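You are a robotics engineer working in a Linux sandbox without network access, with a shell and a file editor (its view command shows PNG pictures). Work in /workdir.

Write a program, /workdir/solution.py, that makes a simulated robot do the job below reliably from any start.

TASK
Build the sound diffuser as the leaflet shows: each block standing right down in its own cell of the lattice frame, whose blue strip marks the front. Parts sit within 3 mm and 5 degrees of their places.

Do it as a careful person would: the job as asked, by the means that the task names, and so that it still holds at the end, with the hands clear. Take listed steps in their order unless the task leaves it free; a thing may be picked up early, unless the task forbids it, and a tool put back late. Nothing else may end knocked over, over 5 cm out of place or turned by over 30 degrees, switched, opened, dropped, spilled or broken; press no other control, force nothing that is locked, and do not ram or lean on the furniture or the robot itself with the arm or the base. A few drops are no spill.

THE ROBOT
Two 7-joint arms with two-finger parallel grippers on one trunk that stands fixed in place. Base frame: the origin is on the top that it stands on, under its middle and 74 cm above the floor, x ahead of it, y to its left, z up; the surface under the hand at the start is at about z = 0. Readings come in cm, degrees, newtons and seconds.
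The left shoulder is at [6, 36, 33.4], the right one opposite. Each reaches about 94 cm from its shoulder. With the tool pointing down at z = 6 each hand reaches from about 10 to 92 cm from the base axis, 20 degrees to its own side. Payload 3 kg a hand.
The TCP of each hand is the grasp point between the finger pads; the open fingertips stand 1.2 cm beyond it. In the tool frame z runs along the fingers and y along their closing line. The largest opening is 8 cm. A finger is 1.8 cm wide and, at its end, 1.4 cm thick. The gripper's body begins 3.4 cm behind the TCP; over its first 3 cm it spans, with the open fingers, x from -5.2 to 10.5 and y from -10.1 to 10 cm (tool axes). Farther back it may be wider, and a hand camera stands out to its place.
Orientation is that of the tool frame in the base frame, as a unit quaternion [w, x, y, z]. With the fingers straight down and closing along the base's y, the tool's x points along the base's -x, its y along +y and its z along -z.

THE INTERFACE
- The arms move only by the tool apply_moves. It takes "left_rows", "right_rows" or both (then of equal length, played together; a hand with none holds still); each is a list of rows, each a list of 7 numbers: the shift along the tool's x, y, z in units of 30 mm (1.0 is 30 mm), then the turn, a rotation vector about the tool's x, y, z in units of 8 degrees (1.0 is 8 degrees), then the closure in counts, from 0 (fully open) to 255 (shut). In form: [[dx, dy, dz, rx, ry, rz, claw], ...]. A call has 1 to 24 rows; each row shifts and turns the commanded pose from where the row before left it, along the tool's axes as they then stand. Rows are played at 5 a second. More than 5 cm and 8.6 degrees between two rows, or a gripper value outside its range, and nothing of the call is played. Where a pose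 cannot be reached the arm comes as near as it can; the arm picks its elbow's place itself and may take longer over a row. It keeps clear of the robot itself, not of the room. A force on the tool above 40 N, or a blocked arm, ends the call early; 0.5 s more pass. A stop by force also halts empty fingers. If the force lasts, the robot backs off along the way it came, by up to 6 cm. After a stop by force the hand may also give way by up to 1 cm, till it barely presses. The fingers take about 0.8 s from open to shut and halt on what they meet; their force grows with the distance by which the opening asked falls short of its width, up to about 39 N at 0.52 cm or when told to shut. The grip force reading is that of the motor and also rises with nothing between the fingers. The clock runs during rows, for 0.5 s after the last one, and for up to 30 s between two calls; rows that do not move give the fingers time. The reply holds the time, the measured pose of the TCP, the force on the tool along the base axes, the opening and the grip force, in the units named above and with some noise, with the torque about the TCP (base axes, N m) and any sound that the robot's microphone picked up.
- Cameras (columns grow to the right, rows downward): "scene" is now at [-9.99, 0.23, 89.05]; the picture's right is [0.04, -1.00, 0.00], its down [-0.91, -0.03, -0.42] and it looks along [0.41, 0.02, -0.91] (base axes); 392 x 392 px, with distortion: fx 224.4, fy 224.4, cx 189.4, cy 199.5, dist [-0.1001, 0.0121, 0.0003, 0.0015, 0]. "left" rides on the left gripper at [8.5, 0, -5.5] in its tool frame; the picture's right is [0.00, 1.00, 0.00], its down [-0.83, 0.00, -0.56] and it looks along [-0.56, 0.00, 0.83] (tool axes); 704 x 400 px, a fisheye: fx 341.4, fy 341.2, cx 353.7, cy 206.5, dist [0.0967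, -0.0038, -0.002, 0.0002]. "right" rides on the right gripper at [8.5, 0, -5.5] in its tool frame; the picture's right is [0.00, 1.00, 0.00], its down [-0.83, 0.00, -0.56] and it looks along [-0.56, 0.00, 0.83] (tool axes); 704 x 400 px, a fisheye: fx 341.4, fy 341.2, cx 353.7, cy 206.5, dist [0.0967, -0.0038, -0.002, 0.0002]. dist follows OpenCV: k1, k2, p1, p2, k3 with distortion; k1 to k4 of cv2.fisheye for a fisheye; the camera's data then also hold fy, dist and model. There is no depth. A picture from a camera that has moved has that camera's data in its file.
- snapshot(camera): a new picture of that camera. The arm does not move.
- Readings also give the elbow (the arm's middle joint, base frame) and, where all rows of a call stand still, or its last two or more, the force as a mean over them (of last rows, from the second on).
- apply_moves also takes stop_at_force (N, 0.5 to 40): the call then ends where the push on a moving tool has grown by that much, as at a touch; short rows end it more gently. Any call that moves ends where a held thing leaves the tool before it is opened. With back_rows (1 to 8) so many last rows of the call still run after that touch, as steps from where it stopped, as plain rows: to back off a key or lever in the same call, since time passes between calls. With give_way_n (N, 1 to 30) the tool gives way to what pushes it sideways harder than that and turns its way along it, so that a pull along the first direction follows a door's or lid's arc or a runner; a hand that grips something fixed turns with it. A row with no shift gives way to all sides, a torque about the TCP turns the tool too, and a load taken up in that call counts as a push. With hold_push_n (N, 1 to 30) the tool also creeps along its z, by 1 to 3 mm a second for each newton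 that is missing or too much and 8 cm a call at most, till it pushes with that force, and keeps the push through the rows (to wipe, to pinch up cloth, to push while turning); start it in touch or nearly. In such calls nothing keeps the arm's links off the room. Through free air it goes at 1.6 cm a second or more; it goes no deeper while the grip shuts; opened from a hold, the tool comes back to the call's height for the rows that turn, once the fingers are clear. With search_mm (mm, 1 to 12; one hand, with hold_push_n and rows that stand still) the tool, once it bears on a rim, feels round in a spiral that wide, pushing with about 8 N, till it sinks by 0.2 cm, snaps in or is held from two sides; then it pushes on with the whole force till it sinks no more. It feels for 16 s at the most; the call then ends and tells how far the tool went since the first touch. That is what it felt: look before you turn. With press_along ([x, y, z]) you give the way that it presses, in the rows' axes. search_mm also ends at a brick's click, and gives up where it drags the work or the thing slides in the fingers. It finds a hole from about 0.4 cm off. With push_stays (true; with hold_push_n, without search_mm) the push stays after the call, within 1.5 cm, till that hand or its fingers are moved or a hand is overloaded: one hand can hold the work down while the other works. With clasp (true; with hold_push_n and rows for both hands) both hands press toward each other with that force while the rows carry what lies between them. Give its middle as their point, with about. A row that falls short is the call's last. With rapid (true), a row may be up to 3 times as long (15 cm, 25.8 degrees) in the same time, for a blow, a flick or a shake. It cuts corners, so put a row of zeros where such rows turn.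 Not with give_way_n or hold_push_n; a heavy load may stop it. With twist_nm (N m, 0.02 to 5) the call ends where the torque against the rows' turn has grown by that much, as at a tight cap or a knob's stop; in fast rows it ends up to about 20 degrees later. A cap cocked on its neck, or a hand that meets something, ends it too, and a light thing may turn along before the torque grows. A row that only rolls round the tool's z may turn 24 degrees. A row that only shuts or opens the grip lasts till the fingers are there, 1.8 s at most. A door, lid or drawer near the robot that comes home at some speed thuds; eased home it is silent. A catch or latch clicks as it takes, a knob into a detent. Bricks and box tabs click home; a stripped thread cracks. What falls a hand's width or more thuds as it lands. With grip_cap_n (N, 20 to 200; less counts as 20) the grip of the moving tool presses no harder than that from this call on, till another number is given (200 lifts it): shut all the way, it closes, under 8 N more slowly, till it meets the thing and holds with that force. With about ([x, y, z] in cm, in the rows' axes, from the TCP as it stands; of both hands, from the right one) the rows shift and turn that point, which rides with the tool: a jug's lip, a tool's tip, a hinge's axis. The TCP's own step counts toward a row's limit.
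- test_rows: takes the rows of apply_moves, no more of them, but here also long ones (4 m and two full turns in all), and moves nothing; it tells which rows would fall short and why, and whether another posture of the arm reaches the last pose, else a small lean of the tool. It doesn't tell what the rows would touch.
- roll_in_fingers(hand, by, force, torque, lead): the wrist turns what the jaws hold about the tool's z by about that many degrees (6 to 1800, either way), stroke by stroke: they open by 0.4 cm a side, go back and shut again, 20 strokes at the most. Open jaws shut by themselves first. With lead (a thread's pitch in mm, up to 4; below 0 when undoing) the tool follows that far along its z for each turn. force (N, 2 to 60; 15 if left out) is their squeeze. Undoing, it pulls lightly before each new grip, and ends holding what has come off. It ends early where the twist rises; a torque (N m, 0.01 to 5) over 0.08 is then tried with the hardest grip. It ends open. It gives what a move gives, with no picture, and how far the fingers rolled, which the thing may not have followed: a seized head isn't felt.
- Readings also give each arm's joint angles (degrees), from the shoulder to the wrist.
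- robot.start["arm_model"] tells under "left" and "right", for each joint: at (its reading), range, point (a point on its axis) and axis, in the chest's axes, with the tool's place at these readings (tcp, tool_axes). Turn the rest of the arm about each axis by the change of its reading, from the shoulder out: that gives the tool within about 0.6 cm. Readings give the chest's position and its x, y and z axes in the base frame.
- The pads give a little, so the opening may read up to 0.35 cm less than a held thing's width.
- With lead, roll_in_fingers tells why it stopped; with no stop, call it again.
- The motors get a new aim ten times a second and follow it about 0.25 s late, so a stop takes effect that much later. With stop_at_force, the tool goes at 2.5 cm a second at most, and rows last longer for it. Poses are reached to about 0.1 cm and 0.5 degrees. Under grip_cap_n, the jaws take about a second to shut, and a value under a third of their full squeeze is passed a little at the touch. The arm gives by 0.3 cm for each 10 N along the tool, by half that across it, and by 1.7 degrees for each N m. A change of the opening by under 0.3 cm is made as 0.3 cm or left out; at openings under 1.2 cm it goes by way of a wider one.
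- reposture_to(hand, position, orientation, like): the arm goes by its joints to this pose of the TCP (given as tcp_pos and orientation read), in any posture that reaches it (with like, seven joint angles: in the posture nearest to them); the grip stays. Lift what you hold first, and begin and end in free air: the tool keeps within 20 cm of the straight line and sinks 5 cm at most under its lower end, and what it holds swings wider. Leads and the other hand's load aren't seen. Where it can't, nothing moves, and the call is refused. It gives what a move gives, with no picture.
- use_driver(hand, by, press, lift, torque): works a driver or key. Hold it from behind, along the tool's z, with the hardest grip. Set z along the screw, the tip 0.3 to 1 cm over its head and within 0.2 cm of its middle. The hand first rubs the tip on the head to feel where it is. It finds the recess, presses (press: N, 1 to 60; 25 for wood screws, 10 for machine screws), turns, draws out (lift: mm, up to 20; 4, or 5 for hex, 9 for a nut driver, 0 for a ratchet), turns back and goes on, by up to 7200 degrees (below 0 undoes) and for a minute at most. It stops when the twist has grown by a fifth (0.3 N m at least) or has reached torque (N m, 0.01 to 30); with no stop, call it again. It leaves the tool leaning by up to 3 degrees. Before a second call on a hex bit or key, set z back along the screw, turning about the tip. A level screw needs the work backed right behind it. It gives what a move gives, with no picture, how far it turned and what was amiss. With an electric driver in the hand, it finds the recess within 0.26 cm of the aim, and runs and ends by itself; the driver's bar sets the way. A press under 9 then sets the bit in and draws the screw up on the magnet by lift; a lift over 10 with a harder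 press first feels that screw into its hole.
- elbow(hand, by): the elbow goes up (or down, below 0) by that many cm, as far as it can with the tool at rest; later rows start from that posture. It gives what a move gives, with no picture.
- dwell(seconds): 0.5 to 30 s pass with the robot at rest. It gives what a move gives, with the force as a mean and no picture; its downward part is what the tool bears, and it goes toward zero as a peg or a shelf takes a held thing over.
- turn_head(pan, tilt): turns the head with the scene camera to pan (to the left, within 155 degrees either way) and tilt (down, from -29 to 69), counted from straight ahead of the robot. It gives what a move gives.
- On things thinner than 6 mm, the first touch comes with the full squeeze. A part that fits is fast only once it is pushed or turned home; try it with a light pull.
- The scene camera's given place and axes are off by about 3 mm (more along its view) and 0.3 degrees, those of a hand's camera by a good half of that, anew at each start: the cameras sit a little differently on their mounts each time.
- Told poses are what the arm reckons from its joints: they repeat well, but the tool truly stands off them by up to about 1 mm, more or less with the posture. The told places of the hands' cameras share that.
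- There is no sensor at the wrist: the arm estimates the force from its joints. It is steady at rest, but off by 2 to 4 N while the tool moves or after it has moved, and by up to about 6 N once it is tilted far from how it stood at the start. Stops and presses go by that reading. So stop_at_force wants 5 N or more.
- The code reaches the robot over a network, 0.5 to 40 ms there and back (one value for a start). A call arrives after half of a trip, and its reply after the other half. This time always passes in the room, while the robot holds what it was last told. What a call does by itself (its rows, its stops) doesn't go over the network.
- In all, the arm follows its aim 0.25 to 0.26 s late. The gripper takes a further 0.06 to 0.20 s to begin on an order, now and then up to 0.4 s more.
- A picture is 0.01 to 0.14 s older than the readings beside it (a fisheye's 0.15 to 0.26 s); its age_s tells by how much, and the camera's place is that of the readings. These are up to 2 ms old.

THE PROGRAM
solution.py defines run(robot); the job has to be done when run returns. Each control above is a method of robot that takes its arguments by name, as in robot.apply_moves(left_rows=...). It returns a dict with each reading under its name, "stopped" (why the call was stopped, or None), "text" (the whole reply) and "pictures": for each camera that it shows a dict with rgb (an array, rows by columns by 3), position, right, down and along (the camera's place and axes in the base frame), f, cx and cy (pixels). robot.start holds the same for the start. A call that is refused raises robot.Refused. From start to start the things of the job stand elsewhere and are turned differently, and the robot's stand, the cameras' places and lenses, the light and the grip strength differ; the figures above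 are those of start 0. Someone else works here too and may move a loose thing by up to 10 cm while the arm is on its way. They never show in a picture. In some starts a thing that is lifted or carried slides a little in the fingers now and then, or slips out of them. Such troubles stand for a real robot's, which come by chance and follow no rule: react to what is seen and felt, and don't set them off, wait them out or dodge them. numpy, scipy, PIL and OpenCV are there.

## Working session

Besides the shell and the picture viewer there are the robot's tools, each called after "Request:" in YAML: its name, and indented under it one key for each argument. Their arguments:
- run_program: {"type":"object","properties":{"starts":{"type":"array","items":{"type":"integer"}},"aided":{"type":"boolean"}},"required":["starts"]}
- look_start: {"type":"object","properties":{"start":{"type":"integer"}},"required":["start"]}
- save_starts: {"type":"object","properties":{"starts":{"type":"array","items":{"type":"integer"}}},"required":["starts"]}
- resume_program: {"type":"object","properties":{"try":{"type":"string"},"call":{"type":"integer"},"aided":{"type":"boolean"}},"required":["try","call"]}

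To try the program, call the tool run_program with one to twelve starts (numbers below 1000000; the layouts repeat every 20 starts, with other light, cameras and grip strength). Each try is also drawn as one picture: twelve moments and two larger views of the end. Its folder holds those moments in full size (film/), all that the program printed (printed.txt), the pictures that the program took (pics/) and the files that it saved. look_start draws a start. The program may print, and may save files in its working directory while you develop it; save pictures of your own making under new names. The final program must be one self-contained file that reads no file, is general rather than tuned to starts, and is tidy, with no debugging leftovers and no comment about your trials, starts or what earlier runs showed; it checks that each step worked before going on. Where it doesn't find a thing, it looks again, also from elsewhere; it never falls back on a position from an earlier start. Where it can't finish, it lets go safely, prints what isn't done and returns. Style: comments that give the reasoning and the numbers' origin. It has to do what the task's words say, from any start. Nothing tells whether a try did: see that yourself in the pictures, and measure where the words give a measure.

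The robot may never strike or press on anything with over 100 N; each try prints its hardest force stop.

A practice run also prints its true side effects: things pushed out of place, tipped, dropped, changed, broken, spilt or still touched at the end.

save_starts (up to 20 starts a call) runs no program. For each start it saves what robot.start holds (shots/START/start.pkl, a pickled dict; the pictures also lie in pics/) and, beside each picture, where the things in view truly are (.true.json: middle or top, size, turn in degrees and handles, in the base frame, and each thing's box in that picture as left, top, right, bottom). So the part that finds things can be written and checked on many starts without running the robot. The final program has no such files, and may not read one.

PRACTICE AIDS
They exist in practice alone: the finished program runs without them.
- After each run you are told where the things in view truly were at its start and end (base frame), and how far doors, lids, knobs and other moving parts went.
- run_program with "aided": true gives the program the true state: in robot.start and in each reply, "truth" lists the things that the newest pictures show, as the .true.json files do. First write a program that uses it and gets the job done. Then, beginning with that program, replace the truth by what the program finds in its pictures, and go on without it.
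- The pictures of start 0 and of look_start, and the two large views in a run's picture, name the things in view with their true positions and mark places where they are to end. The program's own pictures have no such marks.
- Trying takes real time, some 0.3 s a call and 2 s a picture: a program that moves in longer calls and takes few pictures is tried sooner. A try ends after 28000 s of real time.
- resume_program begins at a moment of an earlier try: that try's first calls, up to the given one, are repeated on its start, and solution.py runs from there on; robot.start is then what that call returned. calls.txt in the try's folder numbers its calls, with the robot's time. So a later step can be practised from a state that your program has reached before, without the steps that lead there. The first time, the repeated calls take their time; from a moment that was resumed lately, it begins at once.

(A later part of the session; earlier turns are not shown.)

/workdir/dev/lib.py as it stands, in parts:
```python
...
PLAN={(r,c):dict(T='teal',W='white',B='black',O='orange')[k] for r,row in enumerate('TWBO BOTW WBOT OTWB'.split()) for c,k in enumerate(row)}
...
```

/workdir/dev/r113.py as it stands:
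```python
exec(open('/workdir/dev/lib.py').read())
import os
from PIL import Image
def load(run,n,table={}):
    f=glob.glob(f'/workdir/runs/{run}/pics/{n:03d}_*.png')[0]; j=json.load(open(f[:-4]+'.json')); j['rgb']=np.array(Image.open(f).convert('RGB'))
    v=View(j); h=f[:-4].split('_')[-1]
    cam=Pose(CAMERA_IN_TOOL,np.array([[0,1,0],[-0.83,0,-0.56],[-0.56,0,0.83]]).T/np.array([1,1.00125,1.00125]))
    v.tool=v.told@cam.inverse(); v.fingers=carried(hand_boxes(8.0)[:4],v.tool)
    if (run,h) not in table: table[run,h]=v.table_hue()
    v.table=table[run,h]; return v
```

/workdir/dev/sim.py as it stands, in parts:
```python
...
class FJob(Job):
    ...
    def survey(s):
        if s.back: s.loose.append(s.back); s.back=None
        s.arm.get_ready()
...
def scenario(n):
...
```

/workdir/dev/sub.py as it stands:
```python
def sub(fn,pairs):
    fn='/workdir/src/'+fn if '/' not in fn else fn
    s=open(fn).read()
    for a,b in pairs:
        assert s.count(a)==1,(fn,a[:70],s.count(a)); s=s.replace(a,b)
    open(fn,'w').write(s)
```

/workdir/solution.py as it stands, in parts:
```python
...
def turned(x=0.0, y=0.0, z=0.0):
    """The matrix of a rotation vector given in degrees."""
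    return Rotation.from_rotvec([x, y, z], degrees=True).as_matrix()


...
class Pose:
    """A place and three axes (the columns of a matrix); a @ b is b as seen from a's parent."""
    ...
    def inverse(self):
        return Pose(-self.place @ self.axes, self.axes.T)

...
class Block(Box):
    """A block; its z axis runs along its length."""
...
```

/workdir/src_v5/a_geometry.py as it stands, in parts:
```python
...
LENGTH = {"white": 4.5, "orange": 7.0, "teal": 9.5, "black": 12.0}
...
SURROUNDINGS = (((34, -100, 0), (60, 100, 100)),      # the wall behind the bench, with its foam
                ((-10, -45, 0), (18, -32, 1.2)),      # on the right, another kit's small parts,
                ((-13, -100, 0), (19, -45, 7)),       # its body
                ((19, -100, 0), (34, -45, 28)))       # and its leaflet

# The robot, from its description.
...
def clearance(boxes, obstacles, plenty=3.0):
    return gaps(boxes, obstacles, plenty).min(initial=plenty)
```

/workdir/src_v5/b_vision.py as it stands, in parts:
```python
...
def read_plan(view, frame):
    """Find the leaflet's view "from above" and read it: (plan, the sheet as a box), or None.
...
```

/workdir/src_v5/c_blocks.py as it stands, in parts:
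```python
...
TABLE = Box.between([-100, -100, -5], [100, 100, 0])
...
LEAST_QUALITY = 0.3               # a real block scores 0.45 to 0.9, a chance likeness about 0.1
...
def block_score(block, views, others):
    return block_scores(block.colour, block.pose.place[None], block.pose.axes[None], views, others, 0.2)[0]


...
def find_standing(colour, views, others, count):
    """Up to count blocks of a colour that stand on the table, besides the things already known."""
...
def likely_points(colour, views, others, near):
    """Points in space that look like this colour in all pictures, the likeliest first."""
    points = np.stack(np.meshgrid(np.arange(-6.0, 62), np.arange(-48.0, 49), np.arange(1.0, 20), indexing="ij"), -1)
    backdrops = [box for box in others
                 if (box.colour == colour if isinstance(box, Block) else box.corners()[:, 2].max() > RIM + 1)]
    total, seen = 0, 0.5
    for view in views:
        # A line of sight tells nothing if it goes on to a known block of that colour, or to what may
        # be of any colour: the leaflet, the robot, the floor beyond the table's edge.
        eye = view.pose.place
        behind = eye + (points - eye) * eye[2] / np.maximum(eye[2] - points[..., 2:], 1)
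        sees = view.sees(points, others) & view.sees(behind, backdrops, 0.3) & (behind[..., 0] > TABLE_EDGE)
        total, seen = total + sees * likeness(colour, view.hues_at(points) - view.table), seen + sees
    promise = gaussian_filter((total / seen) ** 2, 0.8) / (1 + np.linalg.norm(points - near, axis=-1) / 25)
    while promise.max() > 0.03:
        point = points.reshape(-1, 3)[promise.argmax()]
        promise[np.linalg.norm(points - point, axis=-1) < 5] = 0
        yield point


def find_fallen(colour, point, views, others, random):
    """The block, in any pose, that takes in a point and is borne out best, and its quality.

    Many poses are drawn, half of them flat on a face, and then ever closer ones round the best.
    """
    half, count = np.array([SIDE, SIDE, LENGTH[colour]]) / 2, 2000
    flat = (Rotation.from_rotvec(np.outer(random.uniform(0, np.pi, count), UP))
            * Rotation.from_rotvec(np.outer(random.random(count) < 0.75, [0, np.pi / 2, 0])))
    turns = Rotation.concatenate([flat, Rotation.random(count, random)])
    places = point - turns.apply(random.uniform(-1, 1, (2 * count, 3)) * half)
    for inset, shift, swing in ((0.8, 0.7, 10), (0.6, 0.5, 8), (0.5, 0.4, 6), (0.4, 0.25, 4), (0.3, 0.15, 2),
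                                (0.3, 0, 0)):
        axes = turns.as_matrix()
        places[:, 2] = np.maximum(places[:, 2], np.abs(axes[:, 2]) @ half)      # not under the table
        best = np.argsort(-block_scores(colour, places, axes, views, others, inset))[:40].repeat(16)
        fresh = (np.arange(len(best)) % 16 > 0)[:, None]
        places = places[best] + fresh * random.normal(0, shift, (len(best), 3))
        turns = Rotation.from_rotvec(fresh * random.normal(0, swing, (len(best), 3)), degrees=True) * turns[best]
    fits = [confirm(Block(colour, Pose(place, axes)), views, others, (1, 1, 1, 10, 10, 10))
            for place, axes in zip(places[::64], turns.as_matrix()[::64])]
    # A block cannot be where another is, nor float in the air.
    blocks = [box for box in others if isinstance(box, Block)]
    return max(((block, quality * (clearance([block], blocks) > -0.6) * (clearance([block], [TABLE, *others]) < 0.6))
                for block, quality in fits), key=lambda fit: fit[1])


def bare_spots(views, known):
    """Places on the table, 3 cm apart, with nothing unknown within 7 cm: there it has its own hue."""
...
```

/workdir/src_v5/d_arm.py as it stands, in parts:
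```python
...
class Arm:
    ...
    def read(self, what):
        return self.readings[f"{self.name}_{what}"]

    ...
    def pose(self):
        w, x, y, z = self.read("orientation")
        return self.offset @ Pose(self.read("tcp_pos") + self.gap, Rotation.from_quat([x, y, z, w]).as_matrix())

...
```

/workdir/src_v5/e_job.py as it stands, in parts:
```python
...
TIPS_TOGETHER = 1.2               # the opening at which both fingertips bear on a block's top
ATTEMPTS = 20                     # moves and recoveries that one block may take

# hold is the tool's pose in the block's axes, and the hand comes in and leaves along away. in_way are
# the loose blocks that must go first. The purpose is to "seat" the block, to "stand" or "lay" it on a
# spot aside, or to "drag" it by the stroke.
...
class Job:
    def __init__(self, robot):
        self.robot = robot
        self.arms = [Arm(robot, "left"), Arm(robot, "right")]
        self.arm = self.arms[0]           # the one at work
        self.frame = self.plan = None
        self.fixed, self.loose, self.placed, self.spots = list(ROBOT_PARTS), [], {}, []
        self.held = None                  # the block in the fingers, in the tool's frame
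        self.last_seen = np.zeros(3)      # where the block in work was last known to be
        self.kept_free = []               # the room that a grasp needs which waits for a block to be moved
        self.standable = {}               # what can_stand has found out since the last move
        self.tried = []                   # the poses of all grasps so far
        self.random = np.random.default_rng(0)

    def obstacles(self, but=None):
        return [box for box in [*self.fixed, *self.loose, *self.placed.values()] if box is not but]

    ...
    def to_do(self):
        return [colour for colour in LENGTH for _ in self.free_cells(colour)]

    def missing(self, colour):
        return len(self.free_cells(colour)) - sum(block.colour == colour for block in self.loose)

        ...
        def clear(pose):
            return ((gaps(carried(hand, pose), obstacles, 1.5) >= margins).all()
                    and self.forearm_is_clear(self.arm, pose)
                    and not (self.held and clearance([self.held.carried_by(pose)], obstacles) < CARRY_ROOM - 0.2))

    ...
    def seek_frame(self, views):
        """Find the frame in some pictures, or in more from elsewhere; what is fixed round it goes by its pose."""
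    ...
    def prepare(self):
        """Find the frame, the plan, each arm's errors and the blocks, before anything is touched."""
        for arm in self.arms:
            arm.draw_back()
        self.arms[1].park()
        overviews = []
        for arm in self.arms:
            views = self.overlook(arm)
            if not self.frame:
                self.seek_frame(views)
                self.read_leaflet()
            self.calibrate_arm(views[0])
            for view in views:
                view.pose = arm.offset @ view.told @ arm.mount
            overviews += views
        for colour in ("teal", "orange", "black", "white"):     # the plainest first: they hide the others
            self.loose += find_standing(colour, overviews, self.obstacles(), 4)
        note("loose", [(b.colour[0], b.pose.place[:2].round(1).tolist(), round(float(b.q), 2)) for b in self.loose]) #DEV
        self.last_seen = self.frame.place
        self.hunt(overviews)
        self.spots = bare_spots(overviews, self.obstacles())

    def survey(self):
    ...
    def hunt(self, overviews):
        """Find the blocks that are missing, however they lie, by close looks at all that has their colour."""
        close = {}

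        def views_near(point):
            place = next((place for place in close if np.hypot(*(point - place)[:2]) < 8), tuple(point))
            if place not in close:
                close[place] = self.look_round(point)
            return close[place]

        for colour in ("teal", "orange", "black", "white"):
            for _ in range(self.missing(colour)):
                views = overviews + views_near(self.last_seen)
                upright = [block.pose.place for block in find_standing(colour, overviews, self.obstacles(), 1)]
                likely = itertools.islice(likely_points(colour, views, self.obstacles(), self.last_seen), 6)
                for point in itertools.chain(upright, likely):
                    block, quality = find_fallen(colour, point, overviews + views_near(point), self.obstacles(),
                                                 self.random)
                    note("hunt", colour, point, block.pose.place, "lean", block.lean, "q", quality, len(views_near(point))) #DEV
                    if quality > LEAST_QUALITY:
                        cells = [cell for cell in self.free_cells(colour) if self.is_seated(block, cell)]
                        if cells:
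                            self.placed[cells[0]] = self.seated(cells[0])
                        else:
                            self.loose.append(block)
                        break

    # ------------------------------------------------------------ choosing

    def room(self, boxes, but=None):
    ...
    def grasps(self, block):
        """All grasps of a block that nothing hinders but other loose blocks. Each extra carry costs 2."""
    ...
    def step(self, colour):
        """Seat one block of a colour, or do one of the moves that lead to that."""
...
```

View /tmp/m.png

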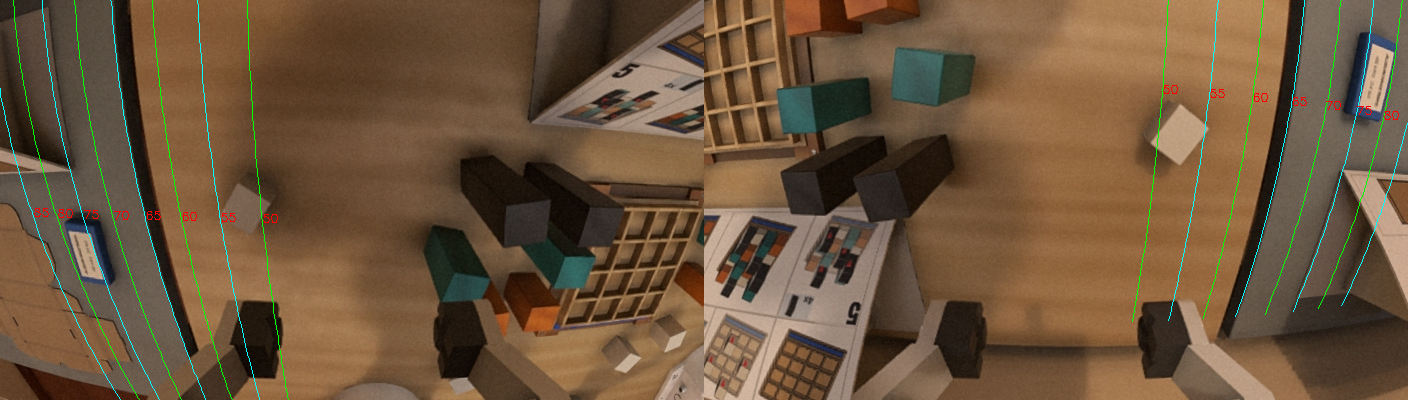

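View /tmp/s3.png

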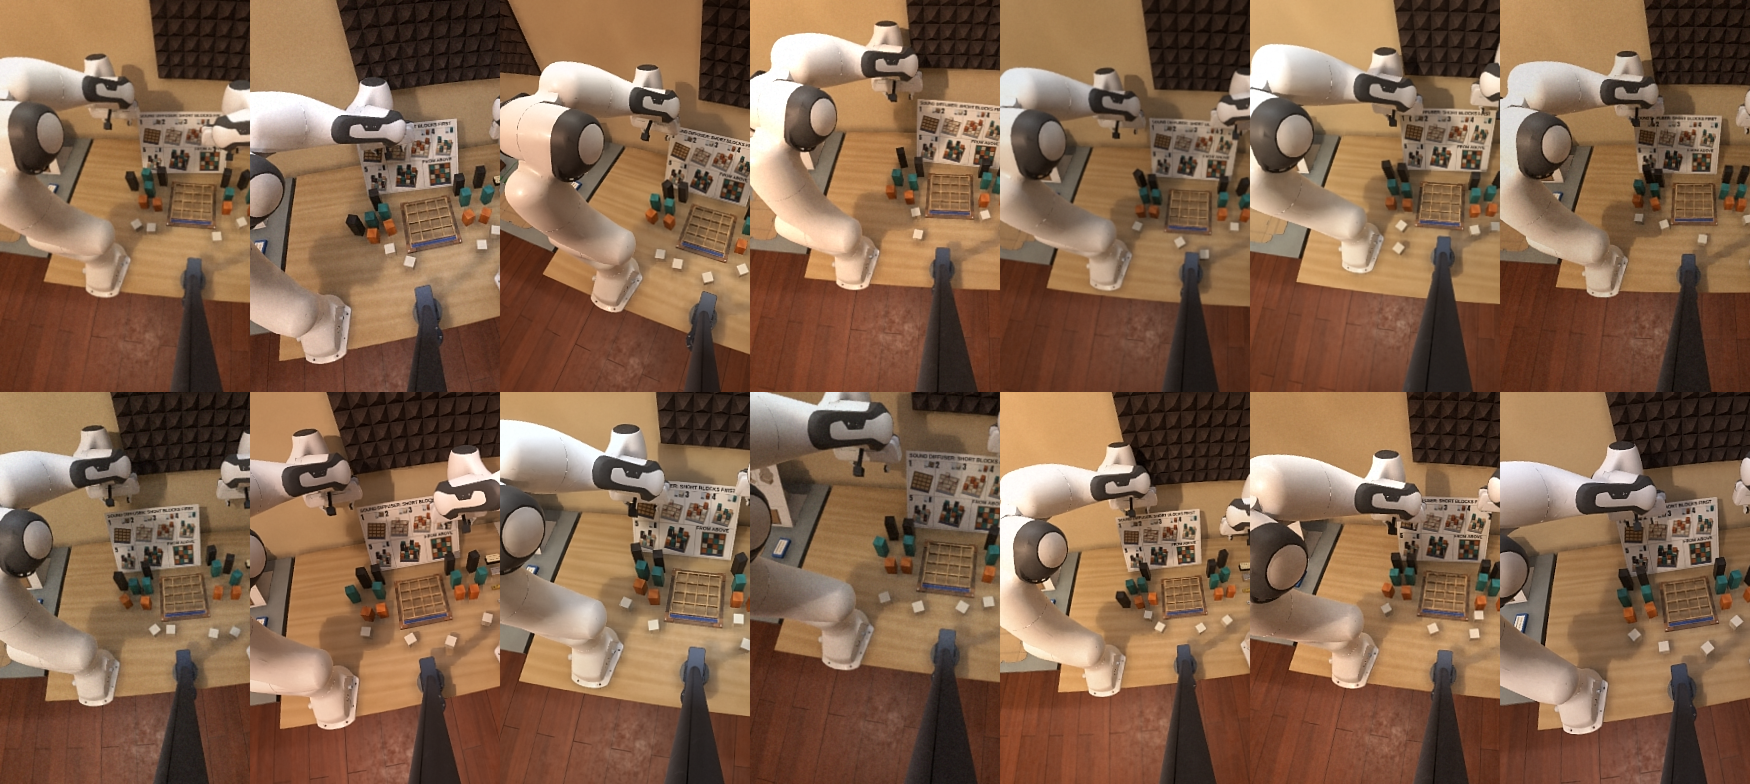

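```bash
cd /workdir; python3 - <<'E'
exec(open('/workdir/dev/sub.py').read())
sub('a_geometry.py',[("""                ((19, -100, 0), (34, -45, 28)))       # and its leaflet
""","""                ((19, -100, 0), (34, -45, 28)),       # and its leaflet;
                ((-25, 60, 0), (34, 120, 4.5)),       # on the left, a side table with a third kit
                ((5, 70, 0), (34, 120, 28)))          # and its leaflet
""")])
sub('c_blocks.py',[("""    points = np.stack(np.meshgrid(np.arange(-6.0, 62), np.arange(-48.0, 49), np.arange(1.0, 20), indexing="ij"), -1)
""","""    # Blocks are set aside up to 48 cm from the middle, and one that falls there may roll 15 cm farther.
    points = np.stack(np.meshgrid(np.arange(-6.0, 62), np.arange(-63.0, 64), np.arange(1.0, 20), indexing="ij"), -1)
"""),
("""    # A block cannot be where another is, nor float in the air.
    blocks = [box for box in others if isinstance(box, Block)]
    return max(((block, quality * (clearance([block], blocks) > -0.6) * (clearance([block], [TABLE, *others]) < 0.6))
""","""    # A block cannot be in the table or in another block, nor float in the air.
    solids = [TABLE, *(box for box in others if isinstance(box, Block))]
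    return max(((block, quality * (clearance([block], solids) > -0.6) * (clearance([block], [TABLE, *others]) < 0.6))
""")])
sub('e_job.py',[("""ATTEMPTS = 20                     # moves and recoveries that one block may take
""","""ATTEMPTS = 20                     # moves and recoveries that one block may take
# Where the pictures from high up show little: the table's ends, and beside the mast and the leaflet.
OUTSKIRTS = [(45, 52, 0), (22, 52, 0), (15, -52, 0), (5, 15, 0), (5, -15, 0), (56, 30, 0), (56, -30, 0)]
"""),
("""        self.kept_free = []               # the room""","""        self.outskirts = itertools.cycle(np.array(OUTSKIRTS, float))
        self.untouched = [], []           # the first pictures of the table, and the things known in them
        self.kept_free = []               # the room"""),
("""        self.spots = bare_spots(overviews, self.obstacles())
""","""        self.untouched = overviews, self.obstacles()
        self.spots = bare_spots(overviews, self.obstacles())
"""),
("""                    if quality > LEAST_QUALITY:
                        cells =""","""                    # Another kit's part can pass for a block, but it shows in the first pictures too. The
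                    # right colour without the right edges scores 0.3 at most; with them, over 0.5.
                    if quality > LEAST_QUALITY and block_score(block, *self.untouched) < 0.45:
                        cells ="""),
("""                            self.loose.append(block)
                        break
""","""                            self.loose.append(block)
                        break
        if any(map(self.missing, LENGTH)):
            self.last_seen = next(self.outskirts)       # the next hunt begins elsewhere
""")])
E
cat > /tmp/a.py <<'E'
exec(open('/workdir/dev/r113.py').read())
def note(*a): print(*a)
R='033_start113'
first=[load(R,n) for n in (15,21,62,68)]
j=Job(_Rb); j.plan=PLAN; j.seek_frame(first)
j.fixed.append(read_plan(load(R,29),j.frame)[1])
for c in ("teal","orange","black","white"): j.loose+=find_standing(c,first,j.obstacles(),4)
print(len(j.loose), 'empty', block_score(j.loose[0],[],[]))
j.untouched=first,j.obstacles()
gone=min((b for b in j.loose if b.colour=='white'),key=lambda b:np.linalg.norm(b.pose.place[:2]-[19,9])); j.loose.remove(gone)
over=[load(R,n) for n in (243,248,254,259)]
left=[load(R,n) for n in (269,274,279)]; right=[load(R,n) for n in (313,319,324)]
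for near in ([47,45,5],[45,52,0]): print([p.tolist() for p in itertools.islice(likely_points('white',over+left,j.obstacles(),np.array(near)),6)])
j.look_round=lambda p: left if p[1]>30 else right if p[1]<-20 else []
j.last_seen=np.array([47,45,5.]); j.hunt(over); print('found',j.loose[-1].pose.place,j.missing('white'))
blk=j.loose[-1]; j.spots=bare_spots(first,j.untouched[1]); print(len(j.spots))
t=time.time(); gs=sorted(j.grasps(blk),key=lambda g:-g.merit); print(time.time()-t,[(g.purpose,g.arm.name,round(g.merit,1),round((blk.pose@g.hold).tilt)) for g in gs[:8]])
j.loose.pop(); j.last_seen=np.array([41,-33,3.]); j.look_round=lambda p: right if p[1]<-20 else []
j.hunt(over); print('missing',j.missing('white'),j.last_seen)
E
time python3 /tmp/a.py; sed -n 1,60p dev/sim.py
```

```text
16 empty 0.0
[[43.0, 51.0, 3.0], [44.0, 50.0, 8.0], [45.0, 51.0, 19.0], [53.0, 13.0, 4.0], [55.0, 23.0, 17.0], [6.0, 27.0, 1.0]]
[[43.0, 52.0, 1.0], [44.0, 50.0, 6.0], [45.0, 51.0, 19.0], [6.0, 27.0, 1.0], [53.0, 12.0, 3.0], [41.0, -33.0, 6.0]]
hunt white [43. 51.  3.] [43.26 50.81  1.94] lean 88.29682766796921 q 0.4116616618612623 3
found [43.26 50.81  1.94] 0
486
1.158179759979248 [('lay', 'left', np.float64(-4.7), 5), ('lay', 'left', np.float64(-4.7), 5), ('lay', 'left', np.float64(-4.7), 5), ('lay', 'left', np.float64(-4.8), 8), ('lay', 'left', np.float64(-4.8), 8), ('lay', 'left', np.float64(-4.8), 8), ('lay', 'left', np.float64(-4.8), 8), ('lay', 'left', np.float64(-4.8), 5)]
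hunt white [ 41. -36.   3.] [ 41.48 -35.28   1.93] lean 73.96754814350989 q 0.12194402111303458 3
hunt white [ 48. -33.   3.] [ 48.43 -34.67   1.86] lean 89.67449161446437 q 0.12826210663187926 3
hunt white [ 41. -33.   7.] [ 41.49 -34.13   1.9 ] lean 88.79759834150528 q 0.1286630242461646 3
hunt white [ 42. -39.  15.] [ 43.36 -40.44  17.12] lean 31.099711749258688 q 0.0 3
hunt white [ 28. -33.   4.] [ 25.98 -33.51   2.15] lean 80.36190336159875 q 0.052452338390235276 3
hunt white [ 29. -30.  18.] [ 26.44 -28.8   16.52] lean 62.06717760232019 q 0.0 3
missing 1 [45. 52.  0.]
# offline planner test: python3 dev/sim.py first last [v] : random drops, perfect sight, reach by strain
exec(open('/workdir/dev/lib.py').read())
import sys,os,copy
if not os.path.exists('/tmp/lay.pkl'):
    exec(open('/workdir/dev/wrap.py').read().split('def keep')[0].split('_T = [0.0]')[1]); out={}
    for r in sorted(glob.glob('/workdir/runs/01[5-9]_*')+glob.glob('/workdir/runs/020_*')):
        n=os.path.basename(r)
        try: R=Run(n); j,b=job_at(R,R.tagged('sight')[0]); out[int(n.split('start')[1])%20]=_raw([j.frame,j.fixed[-1],j.loose])
        except Exception: pass
    pickle.dump(out,open('/tmp/lay.pkl','wb'))
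LAY=pickle.load(open('/tmp/lay.pkl','rb')); V=len(sys.argv)>3; LOG=[]
def note(*a):
    if a[0] in ('choose','aside','TROUBLE','carry'): LOG.append(' '.join('%.2f'%x if isinstance(x,float) else str(x) for x in a))
def dev_drop(*a): pass
class FArm(Arm):
    def __init__(s,*a): super().__init__(*a); s.p=Pose(); s.o=8; s.get_ready()
    pose=property(lambda s:s.p); opening=property(lambda s:s.o)
    def reposture(s,goal,like): s.p=goal
    def move(s,goal,feel=None,stride=0): s.p=goal.shifted(UP*0.8*(stride==0.3)); return True
    def grip(s,o): s.claw=round(SHUT*(1-o/8)); s.o=o or 3.8
    def look(s): return 1
    def reaches(s,route):
        s.tests[0]+=1
        return all(s.strain(p)-(s.wrist(p)/170)**4<0.6 and abs(s.wrist(p))<172 for a,b in zip([s.p,*route],route) for p in s.between(a,b,6,20))
    tests=[0]
def fit_block(b,*a): return b,1
class FJob(Job):
    def sight(s,b): return True
    def measure(s): return 1
    def lower_into(s,c): s.arm.p=s.aligned(s.seated(c).pose); return True
    def take(s,g,w): s.was=g.block; super().take(g,w)
    def put_down(s): s.back=s.was; s.let_go()
    def survey(s):
        if s.back: s.loose.append(s.back); s.back=None
        s.arm.get_ready()
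    def drag(s,g,w):
        b=g.block.carried_by(Pose(g.stroke)); s.back=settle(b,s.obstacles(but=g.block)); super().drag(g,w)
def settle(b,obs):
    b=Block(b.colour,b.pose.at_height(np.abs(b.pose.axes[2])@b.half))
    while clearance([b],obs)<-0.35 and b.pose.place[2]<16: b=b.carried_by(Pose(UP*0.1))
    return b
def scenario(n):
    r=np.random.default_rng(n); s=sorted(LAY)[n%len(LAY)]; f,sheet,loose=cook(LAY[s]); j=FJob(_Rb); j.arms=[FArm(_Rb,'left'),FArm(_Rb,'right')]; j.arm=j.arms[r.integers(2)]; j.back=None
    j.frame,j.plan,j.loose=f,PLAN,loose; j.fixed+=[sheet]; refix(j)
    class Bare:
        table=0
        def sees(s,p,*a): return np.ones(p.shape[:-1],bool)
        def hues_at(s,p): return 0*p
    j.spots=bare_spots([Bare()],[]); j.robot=type('R',(),dict(Refused=KeyError))
    for _ in range(r.integers(16)):
        col=j.to_do()[0]; c=j.free_cells(col); c=c[r.integers(len(c))]; b=min((b for b in j.loose if b.colour==col),key=lambda b:np.linalg.norm(b.pose.place-j.seated(c).pose.place)+r.random()*10); j.loose.remove(b); j.placed[c]=j.seated(c)
    col=j.to_do()[0]; c=j.free_cells(col); c=c[r.integers(len(c))]; b=min((b for b in j.loose if b.colour==col),key=lambda b:np.linalg.norm(b.pose.place-j.seated(c).pose.place)); j.loose.remove(b)
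    while True:
        p=b.pose.place+r.random()*(j.seated(c).pose.place-b.pose.place)+r.normal(0,5,3)
        d=Block(col,Pose(p,turned(z=r.uniform(0,360))@turned(y=90*(r.random()<(0.65 if col=='white' else 0.9)))))
        d=settle(d,j.obstacles()); low=d.corners()[:,2].min()
        under=Box(Pose([*d.pose.place[:2],low]),[.3,.3,.6])
        if low<0.1 or (clearance([under],[*j.fixed[6:8],*j.placed.values()])<0): break
    j.loose.append(d); return j,d,s
if __name__=='__main__':
real	2m3.089s
user	2m12.737s
sys	0m6.976s
```

```bash
cd /workdir; sed -n 60,90p dev/sim.py; ls /tmp/lay.pkl; cat > /tmp/sim2.py <<'E'
import sys
src=open('/workdir/dev/sim.py').read().split("if __name__=='__main__':")[0]
mode=sys.argv[1]; sys.argv=sys.argv[:1]
exec(src)
if mode=='old': SURROUNDINGS=SURROUNDINGS[:4]
t0=time.time()
for n in range(400):
    j,d,s=scenario(n)
    if d.lean<25 or d.pose.place[2]>2.2 or (d.colour!='white' and n%4): continue
    LOG.clear(); k=len(j.placed); steps=0; err=''
    try:
        while steps<8 and any(b.lean>25 for b in j.loose):
            steps+=1
            try: j.step(j.to_do()[0])
            except Trouble as e: err=str(e); j.survey()
    except Exception as e: err=repr(e)
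    print(n,s,d.colour,d.pose.place[:2].round(0),'steps',steps,'FAIL' if any(b.lean>25 for b in j.loose) else 'ok',err,[l.split('[')[1].split(']')[0][:11] for l in LOG if l.startswith('aside')],flush=True)
    if time.time()-t0>170: break
E
export OMP_NUM_THREADS=1 OPENBLAS_NUM_THREADS=1; (timeout 220 python3 /tmp/sim2.py old > /tmp/old.txt 2>&1 &) ; timeout 220 python3 /tmp/sim2.py new > /tmp/new.txt 2>&1; sleep 5; cat /tmp/old.txt; echo; cat /tmp/new.txt
```

```text
if __name__=='__main__':
  res=[]
  for n in range(int(sys.argv[1]),int(sys.argv[2])):
    j,d,s=scenario(n); col=d.colour; need=len(j.free_cells(col)); t=time.time(); LOG.clear(); FArm.tests[0]=0
    todo=j.to_do; j.to_do=lambda:[c for c in todo() if c==col]; desc=f'{n} lay {s} placed {len(j.placed)} {col} {(j.frame.inverse()@d.pose).place.round()} lean {round(d.lean)}'
    try: j.build(); ok=True
    except GiveUp as e: ok=False
    extra=sum(l.startswith('choose') and 'in_way 0' in l for l in LOG)-need; res.append((ok,extra,time.time()-t))
    if not ok or extra>3 or V: print(desc,'OK' if ok else 'FAIL','extra',extra,'drags',sum(' drag [' in l for l in LOG),'tests',FArm.tests[0],'cpu',round(time.time()-t),[l for l in LOG if 'TROU' in l][-1:],flush=True)
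    if V: print('\n'.join(l[:150] for l in LOG[:int(sys.argv[3])]))
  res=np.array(res); print('fails',(res[:,0]==0).sum(),'of',len(res),'extra',np.bincount(res[res[:,0]==1,1].astype(int)),'cpu',res[:,2].mean().round())
/tmp/lay.pkl
0 0 teal [18. 21.] steps 2 ok  ['24.  33.   ', '  3.   -15.']
3 3 white [ 27. -18.] steps 2 ok  ['42.  39.   ', '27.   39.  ']
4 4 black [ 42. -18.] steps 2 ok  ['27.  30.   ', '36. 33.  6.']
8 8 orange [ 32. -19.] steps 3 ok  ['27.   36.  ', ' 9.  15.   ', '54.  36.   ']
12 12 orange [25. 22.] steps 2 ok  [' 9.  15.   ', '54.  36.   ']
28 0 black [ 39. -23.] steps 1 ok  ['24. 33.  6.']
32 4 white [26. 22.] steps 2 ok  [' 9.  15.   ', ' 18.   -18.']
36 8 white [21. 19.] steps 2 ok  [' 9.  15.   ', '18.   15.  ']
40 12 teal [37. 24.] steps 1 ok  ['  9.   -15.']
44 2 white [15.  9.] steps 4 ok  [' 6.  15.   ', '30.  39.   ', '30.  39.   ', '27.   39.  ']
56 0 teal [ 30. -19.] steps 1 ok  ['24.   39.  ']
60 4 orange [22. 19.] steps 1 ok  ['27.  39.   ']
64 8 black [ 38. -18.] steps 2 ok  ['33. 39.  6.']
65 9 white [19.  9.] steps 2 ok  [' 3.  15.   ', '  6.   -24.']
68 12 orange [31. 24.] steps 1 ok  ['12.  15.   ']
72 2 black [ 49. -16.] steps 2 ok  ['36. 33.  6.']
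76 6 black [44. 13.] steps 2 ok  ['24.  30.   ', '54. 39.  6.']
80 10 teal [ 36. -21.] steps 1 ok  ['30.   39.  ']
84 0 teal [ 27. -13.] steps 1 ok  ['24.   39.  ']
96 12 teal [38. 21.] steps 1 ok  ['27.   39.  ']
120 8 black [43. 16.] steps 1 ok  ['27. 39.  6.']
140 0 teal [ 32. -17.] steps 2 ok  [' 3. 15.  6.', ' 21.   -18.']
144 4 black [ 40. -21.] steps 1 ok  ['27. 36.  6.']
148 8 teal [ 36. -23.] steps 1 ok  ['27.   30.  ']

0 0 teal [18. 21.] steps 2 ok  ['24.  33.   ', '  3.   -15.']
3 3 white [ 27. -18.] steps 2 ok  ['42.  39.   ', '27.   39.  ']
4 4 black [ 42. -18.] steps 2 ok  ['27.  30.   ', '36. 33.  6.']
8 8 orange [ 32. -19.] steps 3 ok  ['27.   36.  ', ' 9.  15.   ', '54.  36.   ']
12 12 orange [25. 22.] steps 2 ok  [' 9.  15.   ', '54.  36.   ']
28 0 black [ 39. -23.] steps 1 ok  ['24. 33.  6.']
32 4 white [26. 22.] steps 2 ok  [' 9.  15.   ', ' 18.   -18.']
36 8 white [21. 19.] steps 2 ok  [' 9.  15.   ', '18.   15.  ']
40 12 teal [37. 24.] steps 1 ok  ['  9.   -15.']
44 2 white [15.  9.] steps 4 ok  [' 6.  15.   ', '30.  39.   ', '30.  39.   ', '27.   39.  ']
56 0 teal [ 30. -19.] steps 1 ok  ['24.   39.  ']
60 4 orange [22. 19.] steps 1 ok  ['27.  39.   ']
64 8 black [ 38. -18.] steps 2 ok  ['33. 39.  6.']
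65 9 white [19.  9.] steps 2 ok  [' 3.  15.   ', '  6.   -24.']
68 12 orange [31. 24.] steps 1 ok  ['12.  15.   ']
72 2 black [ 49. -16.] steps 2 ok  ['36. 33.  6.']
76 6 black [44. 13.] steps 2 ok  ['24.  30.   ', '54. 39.  6.']
80 10 teal [ 36. -21.] steps 1 ok  ['30.   39.  ']
84 0 teal [ 27. -13.] steps 1 ok  ['24.   39.  ']
96 12 teal [38. 21.] steps 1 ok  ['27.   39.  ']
120 8 black [43. 16.] steps 1 ok  ['27. 39.  6.']
140 0 teal [ 32. -17.] steps 2 ok  [' 3. 15.  6.', ' 21.   -18.']
144 4 black [ 40. -21.] steps 1 ok  ['27. 36.  6.']
148 8 teal [ 36. -23.] steps 1 ok  ['27.   30.  ']
162 8 white [19.  7.] steps 2 ok  [' 9.  15.   ', '  6.   -18.']
```

```bash
cd /workdir; python3 - <<'E'
exec(open('/workdir/dev/sub.py').read())
sub('c_blocks.py',[("""    # Blocks are set aside up to 48 cm from the middle, and one that falls there may roll 15 cm farther.
""","""    # Blocks are set aside up to 42 cm from the middle, and one that falls there may roll 20 cm farther.
""")])
E
cat > /tmp/sim3.py <<'E'
import sys
src=open('/workdir/dev/sim.py').read().split("if __name__=='__main__':")[0]
cases=eval(sys.argv[1]); sys.argv=sys.argv[:1]
exec(src)
for n,p,h in cases:
    j,d,s=scenario(n); j.loose.remove(d)
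    d=Block(d.colour,Pose([*p,1.9],turned(z=h)@turned(y=90))); j.loose.append(d)
    LOG.clear(); steps=0; err=''
    while steps<6 and any(b.lean>25 for b in j.loose):
        steps+=1
        try: j.step(j.to_do()[0])
        except Trouble as e: err=str(e); j.survey()
    print(n,s,d.colour,(j.frame.inverse()@d.pose).place[:2].round(0),'steps',steps,'FAIL' if any(b.lean>25 for b in j.loose) else 'ok',err,[l.split('[')[1].split(']')[0][:11] for l in LOG if l.startswith('aside')],flush=True)
E
export OMP_NUM_THREADS=1 OPENBLAS_NUM_THREADS=1; (timeout 80 python3 /tmp/sim3.py "[(3,(43,51),45),(32,(43,51),135),(36,(30,55),0),(40,(45,54),80)]" > /tmp/old.txt 2>&1 &) ; timeout 80 python3 /tmp/sim3.py "[(44,(43,51),90),(65,(20,52),20),(64,(35,52),0),(60,(52,50),30)]" > /tmp/new.txt 2>&1; sleep 4; cat /tmp/old.txt /tmp/new.txt; python3 dev/build.py final; cp solution.py final_v3.py; diff final_v2.py final_v3.py; awk 'length>120' solution.py
```

```text
3 3 white [ 8. 54.] steps 2 ok  ['42.  39.   ', '27.   39.  ']
32 4 white [ 8. 49.] steps 2 ok  ['  9.  -15. ', '27.   39.  ']
36 8 white [-5. 57.] steps 2 ok  ['27.   39.  ']
44 2 white [ 8. 53.] steps 1 ok  ['27.   39.  ']
65 9 white [-15.  44.] steps 5 ok  ['  3.  -18. ', '  3.  -18. ', '  3.  -18. ', ' 12.  -15. ', '27.   39.  ']
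64 8 black [-0. 54.] steps 1 ok  ['33. 33.  6.']
60 4 orange [17. 48.] steps 2 ok  ['  9.  -15. ', ' 3.  15.   ']
1560 lines
35c35,37
<                 ((19, -100, 0), (34, -45, 28)))       # and its leaflet
---
>                 ((19, -100, 0), (34, -45, 28)),       # and its leaflet;
>                 ((-25, 60, 0), (34, 120, 4.5)),       # on the left, a side table with a third kit
>                 ((5, 70, 0), (34, 120, 28)))          # and its leaflet
667c669,670
<     points = np.stack(np.meshgrid(np.arange(-6.0, 62), np.arange(-48.0, 49), np.arange(1.0, 20), indexing="ij"), -1)
---
>     # Blocks are set aside up to 42 cm from the middle, and one that falls there may roll 20 cm farther.
>     points = np.stack(np.meshgrid(np.arange(-6.0, 62), np.arange(-63.0, 64), np.arange(1.0, 20), indexing="ij"), -1)
705,707c708,710
<     # A block cannot be where another is, nor float in the air.
<     blocks = [box for box in others if isinstance(box, Block)]
<     return max(((block, quality * (clearance([block], blocks) > -0.6) * (clearance([block], [TABLE, *others]) < 0.6))
---
>     # A block cannot be in the table or in another block, nor float in the air.
>     solids = [TABLE, *(box for box in others if isinstance(box, Block))]
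>     return max(((block, quality * (clearance([block], solids) > -0.6) * (clearance([block], [TABLE, *others]) < 0.6))
922a926,927
> # Where the pictures from high up show little: the table's ends, and beside the mast and the leaflet.
> OUTSKIRTS = [(45, 52, 0), (22, 52, 0), (15, -52, 0), (5, 15, 0), (5, -15, 0), (56, 30, 0), (56, -30, 0)]
966a972,973
>         self.outskirts = itertools.cycle(np.array(OUTSKIRTS, float))
>         self.untouched = [], []           # the first pictures of the table, and the things known in them
1119a1127
>         self.untouched = overviews, self.obstacles()
1155c1163,1165
<                     if quality > LEAST_QUALITY:
---
>                     # Another kit's part can pass for a block, but it shows in the first pictures too. The
>                     # right colour without the right edges scores 0.3 at most; with them, over 0.5.
>                     if quality > LEAST_QUALITY and block_score(block, *self.untouched) < 0.45:
1161a1172,1173
>         if any(map(self.missing, LENGTH)):
>             self.last_seen = next(self.outskirts)       # the next hunt begins elsewhere
```

```bash
cd /workdir; export OMP_NUM_THREADS=1 OPENBLAS_NUM_THREADS=1; nohup nice timeout 400 python3 /tmp/sim3.py "[(40,(45,54),80)]" > /tmp/c40.txt 2>&1 &
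```

```text
(no output)
```

Request:
run_program:
  starts: [113,111,114,119]

```text
start 113: the program ran to its end; ended at 1177 s after 788 calls; force stops 0; side effects: none; picture: runs/034_start113/film.png
truly, at the start (base frame, cm): white block middle [17.7, 24.2, 2.3], turned -61.0 degrees; white block middle [15.7, 11.4, 2.3], turned -66.0 degrees; white block middle [17.6, -4.3, 2.3], turned -115.0 degrees; white block middle [20.7, -13.6, 2.3], turned -76.0 degrees; orange block middle [31.0, 24.5, 3.5], turned -82.0 degrees; orange block middle [31.7, 18.4, 3.5], turned -91.0 degrees; orange block middle [31.8, -13.1, 3.5], turned -97.0 degrees; orange block middle [31.6, -21.2, 3.5], turned -94.0 degrees; teal block middle [38.1, 29.7, 4.8], turned -102.0 degrees; teal block middle [39.9, 18.5, 4.8], turned -92.0 degrees; teal block middle [39.6, -13.9, 4.8], turned -80.0 degrees; teal block middle [43.6, -20.0, 4.8], turned -86.0 degrees; black block middle [46.4, 26.9, 6.0], turned -81.0 degrees; black block middle [46.1, 19.6, 6.0], turned -91.0 degrees; black block middle [46.4, -13.1, 6.0], turned -100.0 degrees; black block middle [41.4, -26.1, 6.0], turned -62.0 degrees
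truly, at the end (base frame, cm): white block middle [32.8, 9.1, 3.8], turned -90.0 degrees; white block middle [41.6, 4.7, 3.8], turned -90.0 degrees; white block middle [28.4, 0.3, 3.8], turned 180.0 degrees; white block middle [37.2, -4.1, 3.8], turned 0.0 degrees; orange block middle [37.2, 4.7, 5.0], turned 1.0 degrees; orange block middle [41.6, -4.1, 5.0], turned -90.0 degrees; orange block middle [28.5, 9.2, 5.0], turned -90.0 degrees; orange block middle [32.8, 0.3, 5.0], turned 90.0 degrees; teal block middle [37.2, 0.3, 6.3], turned 180.0 degrees; teal block middle [32.8, -4.1, 6.3], turned -90.0 degrees; teal block middle [28.4, 4.7, 6.3], turned 0.0 degrees; teal block middle [41.6, 9.1, 6.3], turned -90.0 degrees; black block middle [41.7, 0.3, 7.5], turned 0.0 degrees; black block middle [32.9, 4.7, 7.5], turned 0.0 degrees; black block middle [37.2, 9.1, 7.5], turned 0.0 degrees; black block middle [28.4, -4.1, 7.5], turned 90.0 degrees
With 7 blocks in: the block slipped out of the fingers. Looking again.

start 111: the program ran to its end; ended at 1039 s after 726 calls; force stops 0; side effects: none; picture: runs/034_start111/film.png
truly, at the start (base frame, cm): white block middle [18.5, 16.7, 2.3], turned -77.0 degrees; white block middle [15.4, 8.9, 2.3], turned -78.0 degrees; white block middle [19.3, -16.7, 2.3], turned -76.0 degrees; white block middle [23.2, -26.4, 2.3], turned -108.0 degrees; orange block middle [33.0, 18.9, 3.5], turned -94.0 degrees; orange block middle [32.0, 13.2, 3.5], turned -85.0 degrees; orange block middle [30.6, -17.7, 3.5], turned -83.0 degrees; orange block middle [31.6, -26.8, 3.5], turned 152.0 degrees; teal block middle [45.5, 21.9, 4.8], turned -89.0 degrees; teal block middle [38.7, 15.2, 4.8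], turned -88.0 degrees; teal block middle [41.4, -18.8, 4.8], turned -93.0 degrees; teal block middle [42.2, -25.3, 4.8], turned -112.0 degrees; black block middle [34.7, 26.5, 6.0], turned -117.0 degrees; black block middle [45.3, 12.5, 6.0], turned -102.0 degrees; black block middle [47.9, -17.6, 6.0], turned -86.0 degrees; black block middle [54.0, -22.4, 6.0], turned -96.0 degrees
truly, at the end (base frame, cm): white block middle [28.4, -4.7, 3.8], turned -90.0 degrees; white block middle [41.6, -0.4, 3.8], turned -90.0 degrees; white block middle [32.8, 4.1, 3.8], turned 0.0 degrees; white block middle [37.2, -9.1, 3.8], turned -90.0 degrees; orange block middle [41.6, -9.2, 5.0], turned 180.0 degrees; orange block middle [37.3, -0.3, 5.0], turned 180.0 degrees; orange block middle [28.4, 4.1, 5.0], turned -90.0 degrees; orange block middle [32.8, -4.7, 5.0], turned 90.0 degrees; teal block middle [37.2, -4.7, 6.3], turned -90.0 degrees; teal block middle [41.6, 4.1, 6.3], turned 180.0 degrees; teal block middle [32.8, -9.1, 6.3], turned 0.0 degrees; teal block middle [28.5, -0.3, 6.3], turned -90.0 degrees; black block middle [37.2, 4.1, 7.5], turned 90.0 degrees; black block middle [32.8, -0.3, 7.5], turned 180.0 degrees; black block middle [28.4, -9.1, 7.5], turned 180.0 degrees; black block middle [41.6, -4.8, 7.5], turned -180.0 degrees

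start 114: the program ran to its end; ended at 970 s after 646 calls; force stops 0; side effects: none; picture: runs/034_start114/film.png
truly, at the start (base frame, cm): white block middle [14.1, 14.6, 2.3], turned -92.0 degrees; white block middle [17.1, 8.3, 2.3], turned -119.0 degrees; white block middle [17.2, -17.8, 2.3], turned -72.0 degrees; white block middle [18.4, -24.8, 2.3], turned -87.0 degrees; orange block middle [32.7, 20.8, 3.5], turned -103.0 degrees; orange block middle [33.8, 13.7, 3.5], turned -80.0 degrees; orange block middle [31.0, -18.0, 3.5], turned -86.0 degrees; orange block middle [32.8, -24.2, 3.5], turned -78.0 degrees; teal block middle [39.7, 21.9, 4.8], turned -84.0 degrees; teal block middle [39.8, 12.8, 4.8], turned -88.0 degrees; teal block middle [39.3, -18.3, 4.8], turned -88.0 degrees; teal block middle [42.8, -28.1, 4.8], turned -83.0 degrees; black block middle [46.2, 23.7, 6.0], turned -116.0 degrees; black block middle [45.4, 13.3, 6.0], turned -91.0 degrees; black block middle [46.6, -18.1, 6.0], turned -91.0 degrees; black block middle [49.1, -28.3, 6.0], turned -92.0 degrees
truly, at the end (base frame, cm): white block middle [28.4, -4.7, 3.8], turned -90.0 degrees; white block middle [41.6, -0.3, 3.8], turned 180.0 degrees; white block middle [32.8, 4.1, 3.8], turned -89.0 degrees; white block middle [37.2, -9.1, 3.8], turned 0.0 degrees; orange block middle [37.2, -0.3, 5.0], turned 90.0 degrees; orange block middle [41.6, -9.1, 5.0], turned -90.0 degrees; orange block middle [28.4, 4.1, 5.0], turned 90.0 degrees; orange block middle [32.8, -4.7, 5.0], turned 180.0 degrees; teal block middle [41.6, 4.1, 6.3], turned 180.0 degrees; teal block middle [28.4, -0.3, 6.3], turned 180.0 degrees; teal block middle [32.9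, -9.1, 6.3], turned 0.0 degrees; teal block middle [37.3, -4.7, 6.3], turned 0.0 degrees; black block middle [28.4, -9.1, 7.5], turned 0.0 degrees; black block middle [32.9, -0.3, 7.5], turned 0.0 degrees; black block middle [37.3, 4.1, 7.5], turned 0.0 degrees; black block middle [41.6, -4.7, 7.5], turned -180.0 degrees

start 119: the program ran to its end; ended at 962 s after 656 calls; force stops 0; side effects: none; picture: runs/034_start119/film.png
truly, at the start (base frame, cm): white block middle [13.7, 16.9, 2.3], turned -87.0 degrees; white block middle [13.8, 9.8, 2.3], turned -99.0 degrees; white block middle [13.8, -11.9, 2.3], turned -103.0 degrees; white block middle [26.8, -24.6, 2.3], turned -110.0 degrees; orange block middle [27.5, 28.2, 3.5], turned -33.0 degrees; orange block middle [27.4, 20.9, 3.5], turned -74.0 degrees; orange block middle [29.5, -13.2, 3.5], turned -85.0 degrees; orange block middle [14.5, -20.3, 3.5], turned -88.0 degrees; teal block middle [35.5, 24.5, 4.8], turned -77.0 degrees; teal block middle [34.5, 18.7, 4.8], turned -85.0 degrees; teal block middle [35.2, -13.8, 4.8], turned -89.0 degrees; teal block middle [33.4, -19.8, 4.8], turned -81.0 degrees; black block middle [42.3, 27.1, 6.0], turned -96.0 degrees; black block middle [42.1, 17.9, 6.0], turned -89.0 degrees; black block middle [47.6, -13.8, 6.0], turned -90.0 degrees; black block middle [42.6, -21.0, 6.0], turned -105.0 degrees
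truly, at the end (base frame, cm): white block middle [23.4, 0.3, 3.8], turned -90.0 degrees; white block middle [36.5, 4.7, 3.8], turned 180.0 degrees; white block middle [27.8, 9.1, 3.8], turned -90.0 degrees; white block middle [32.1, -4.1, 3.8], turned -90.0 degrees; orange block middle [23.4, 9.1, 5.0], turned 0.0 degrees; orange block middle [32.2, 4.7, 5.0], turned -91.0 degrees; orange block middle [36.6, -4.2, 5.0], turned 90.0 degrees; orange block middle [27.8, 0.3, 5.0], turned -180.0 degrees; teal block middle [32.1, 0.3, 6.3], turned -90.0 degrees; teal block middle [27.8, -4.1, 6.3], turned -90.0 degrees; teal block middle [36.6, 9.1, 6.3], turned -90.0 degrees; teal block middle [23.3, 4.7, 6.3], turned 180.0 degrees; black block middle [32.2, 9.1, 7.5], turned -180.0 degrees; black block middle [27.7, 4.7, 7.5], turned 180.0 degrees; black block middle [36.6, 0.2, 7.5], turned 180.0 degrees; black block middle [23.4, -4.1, 7.5], turned -180.0 degrees
```

```bash
cd /workdir; cat /tmp/c40.txt; cmp solution.py final_v3.py && echo v3
```

```text
40 12 teal [10. 57.] steps 5 ok  ['45.  36.   ', '45.  36.   ', '45.  36.   ', '54.  36.   ', '27.   30.  ']
v3
```

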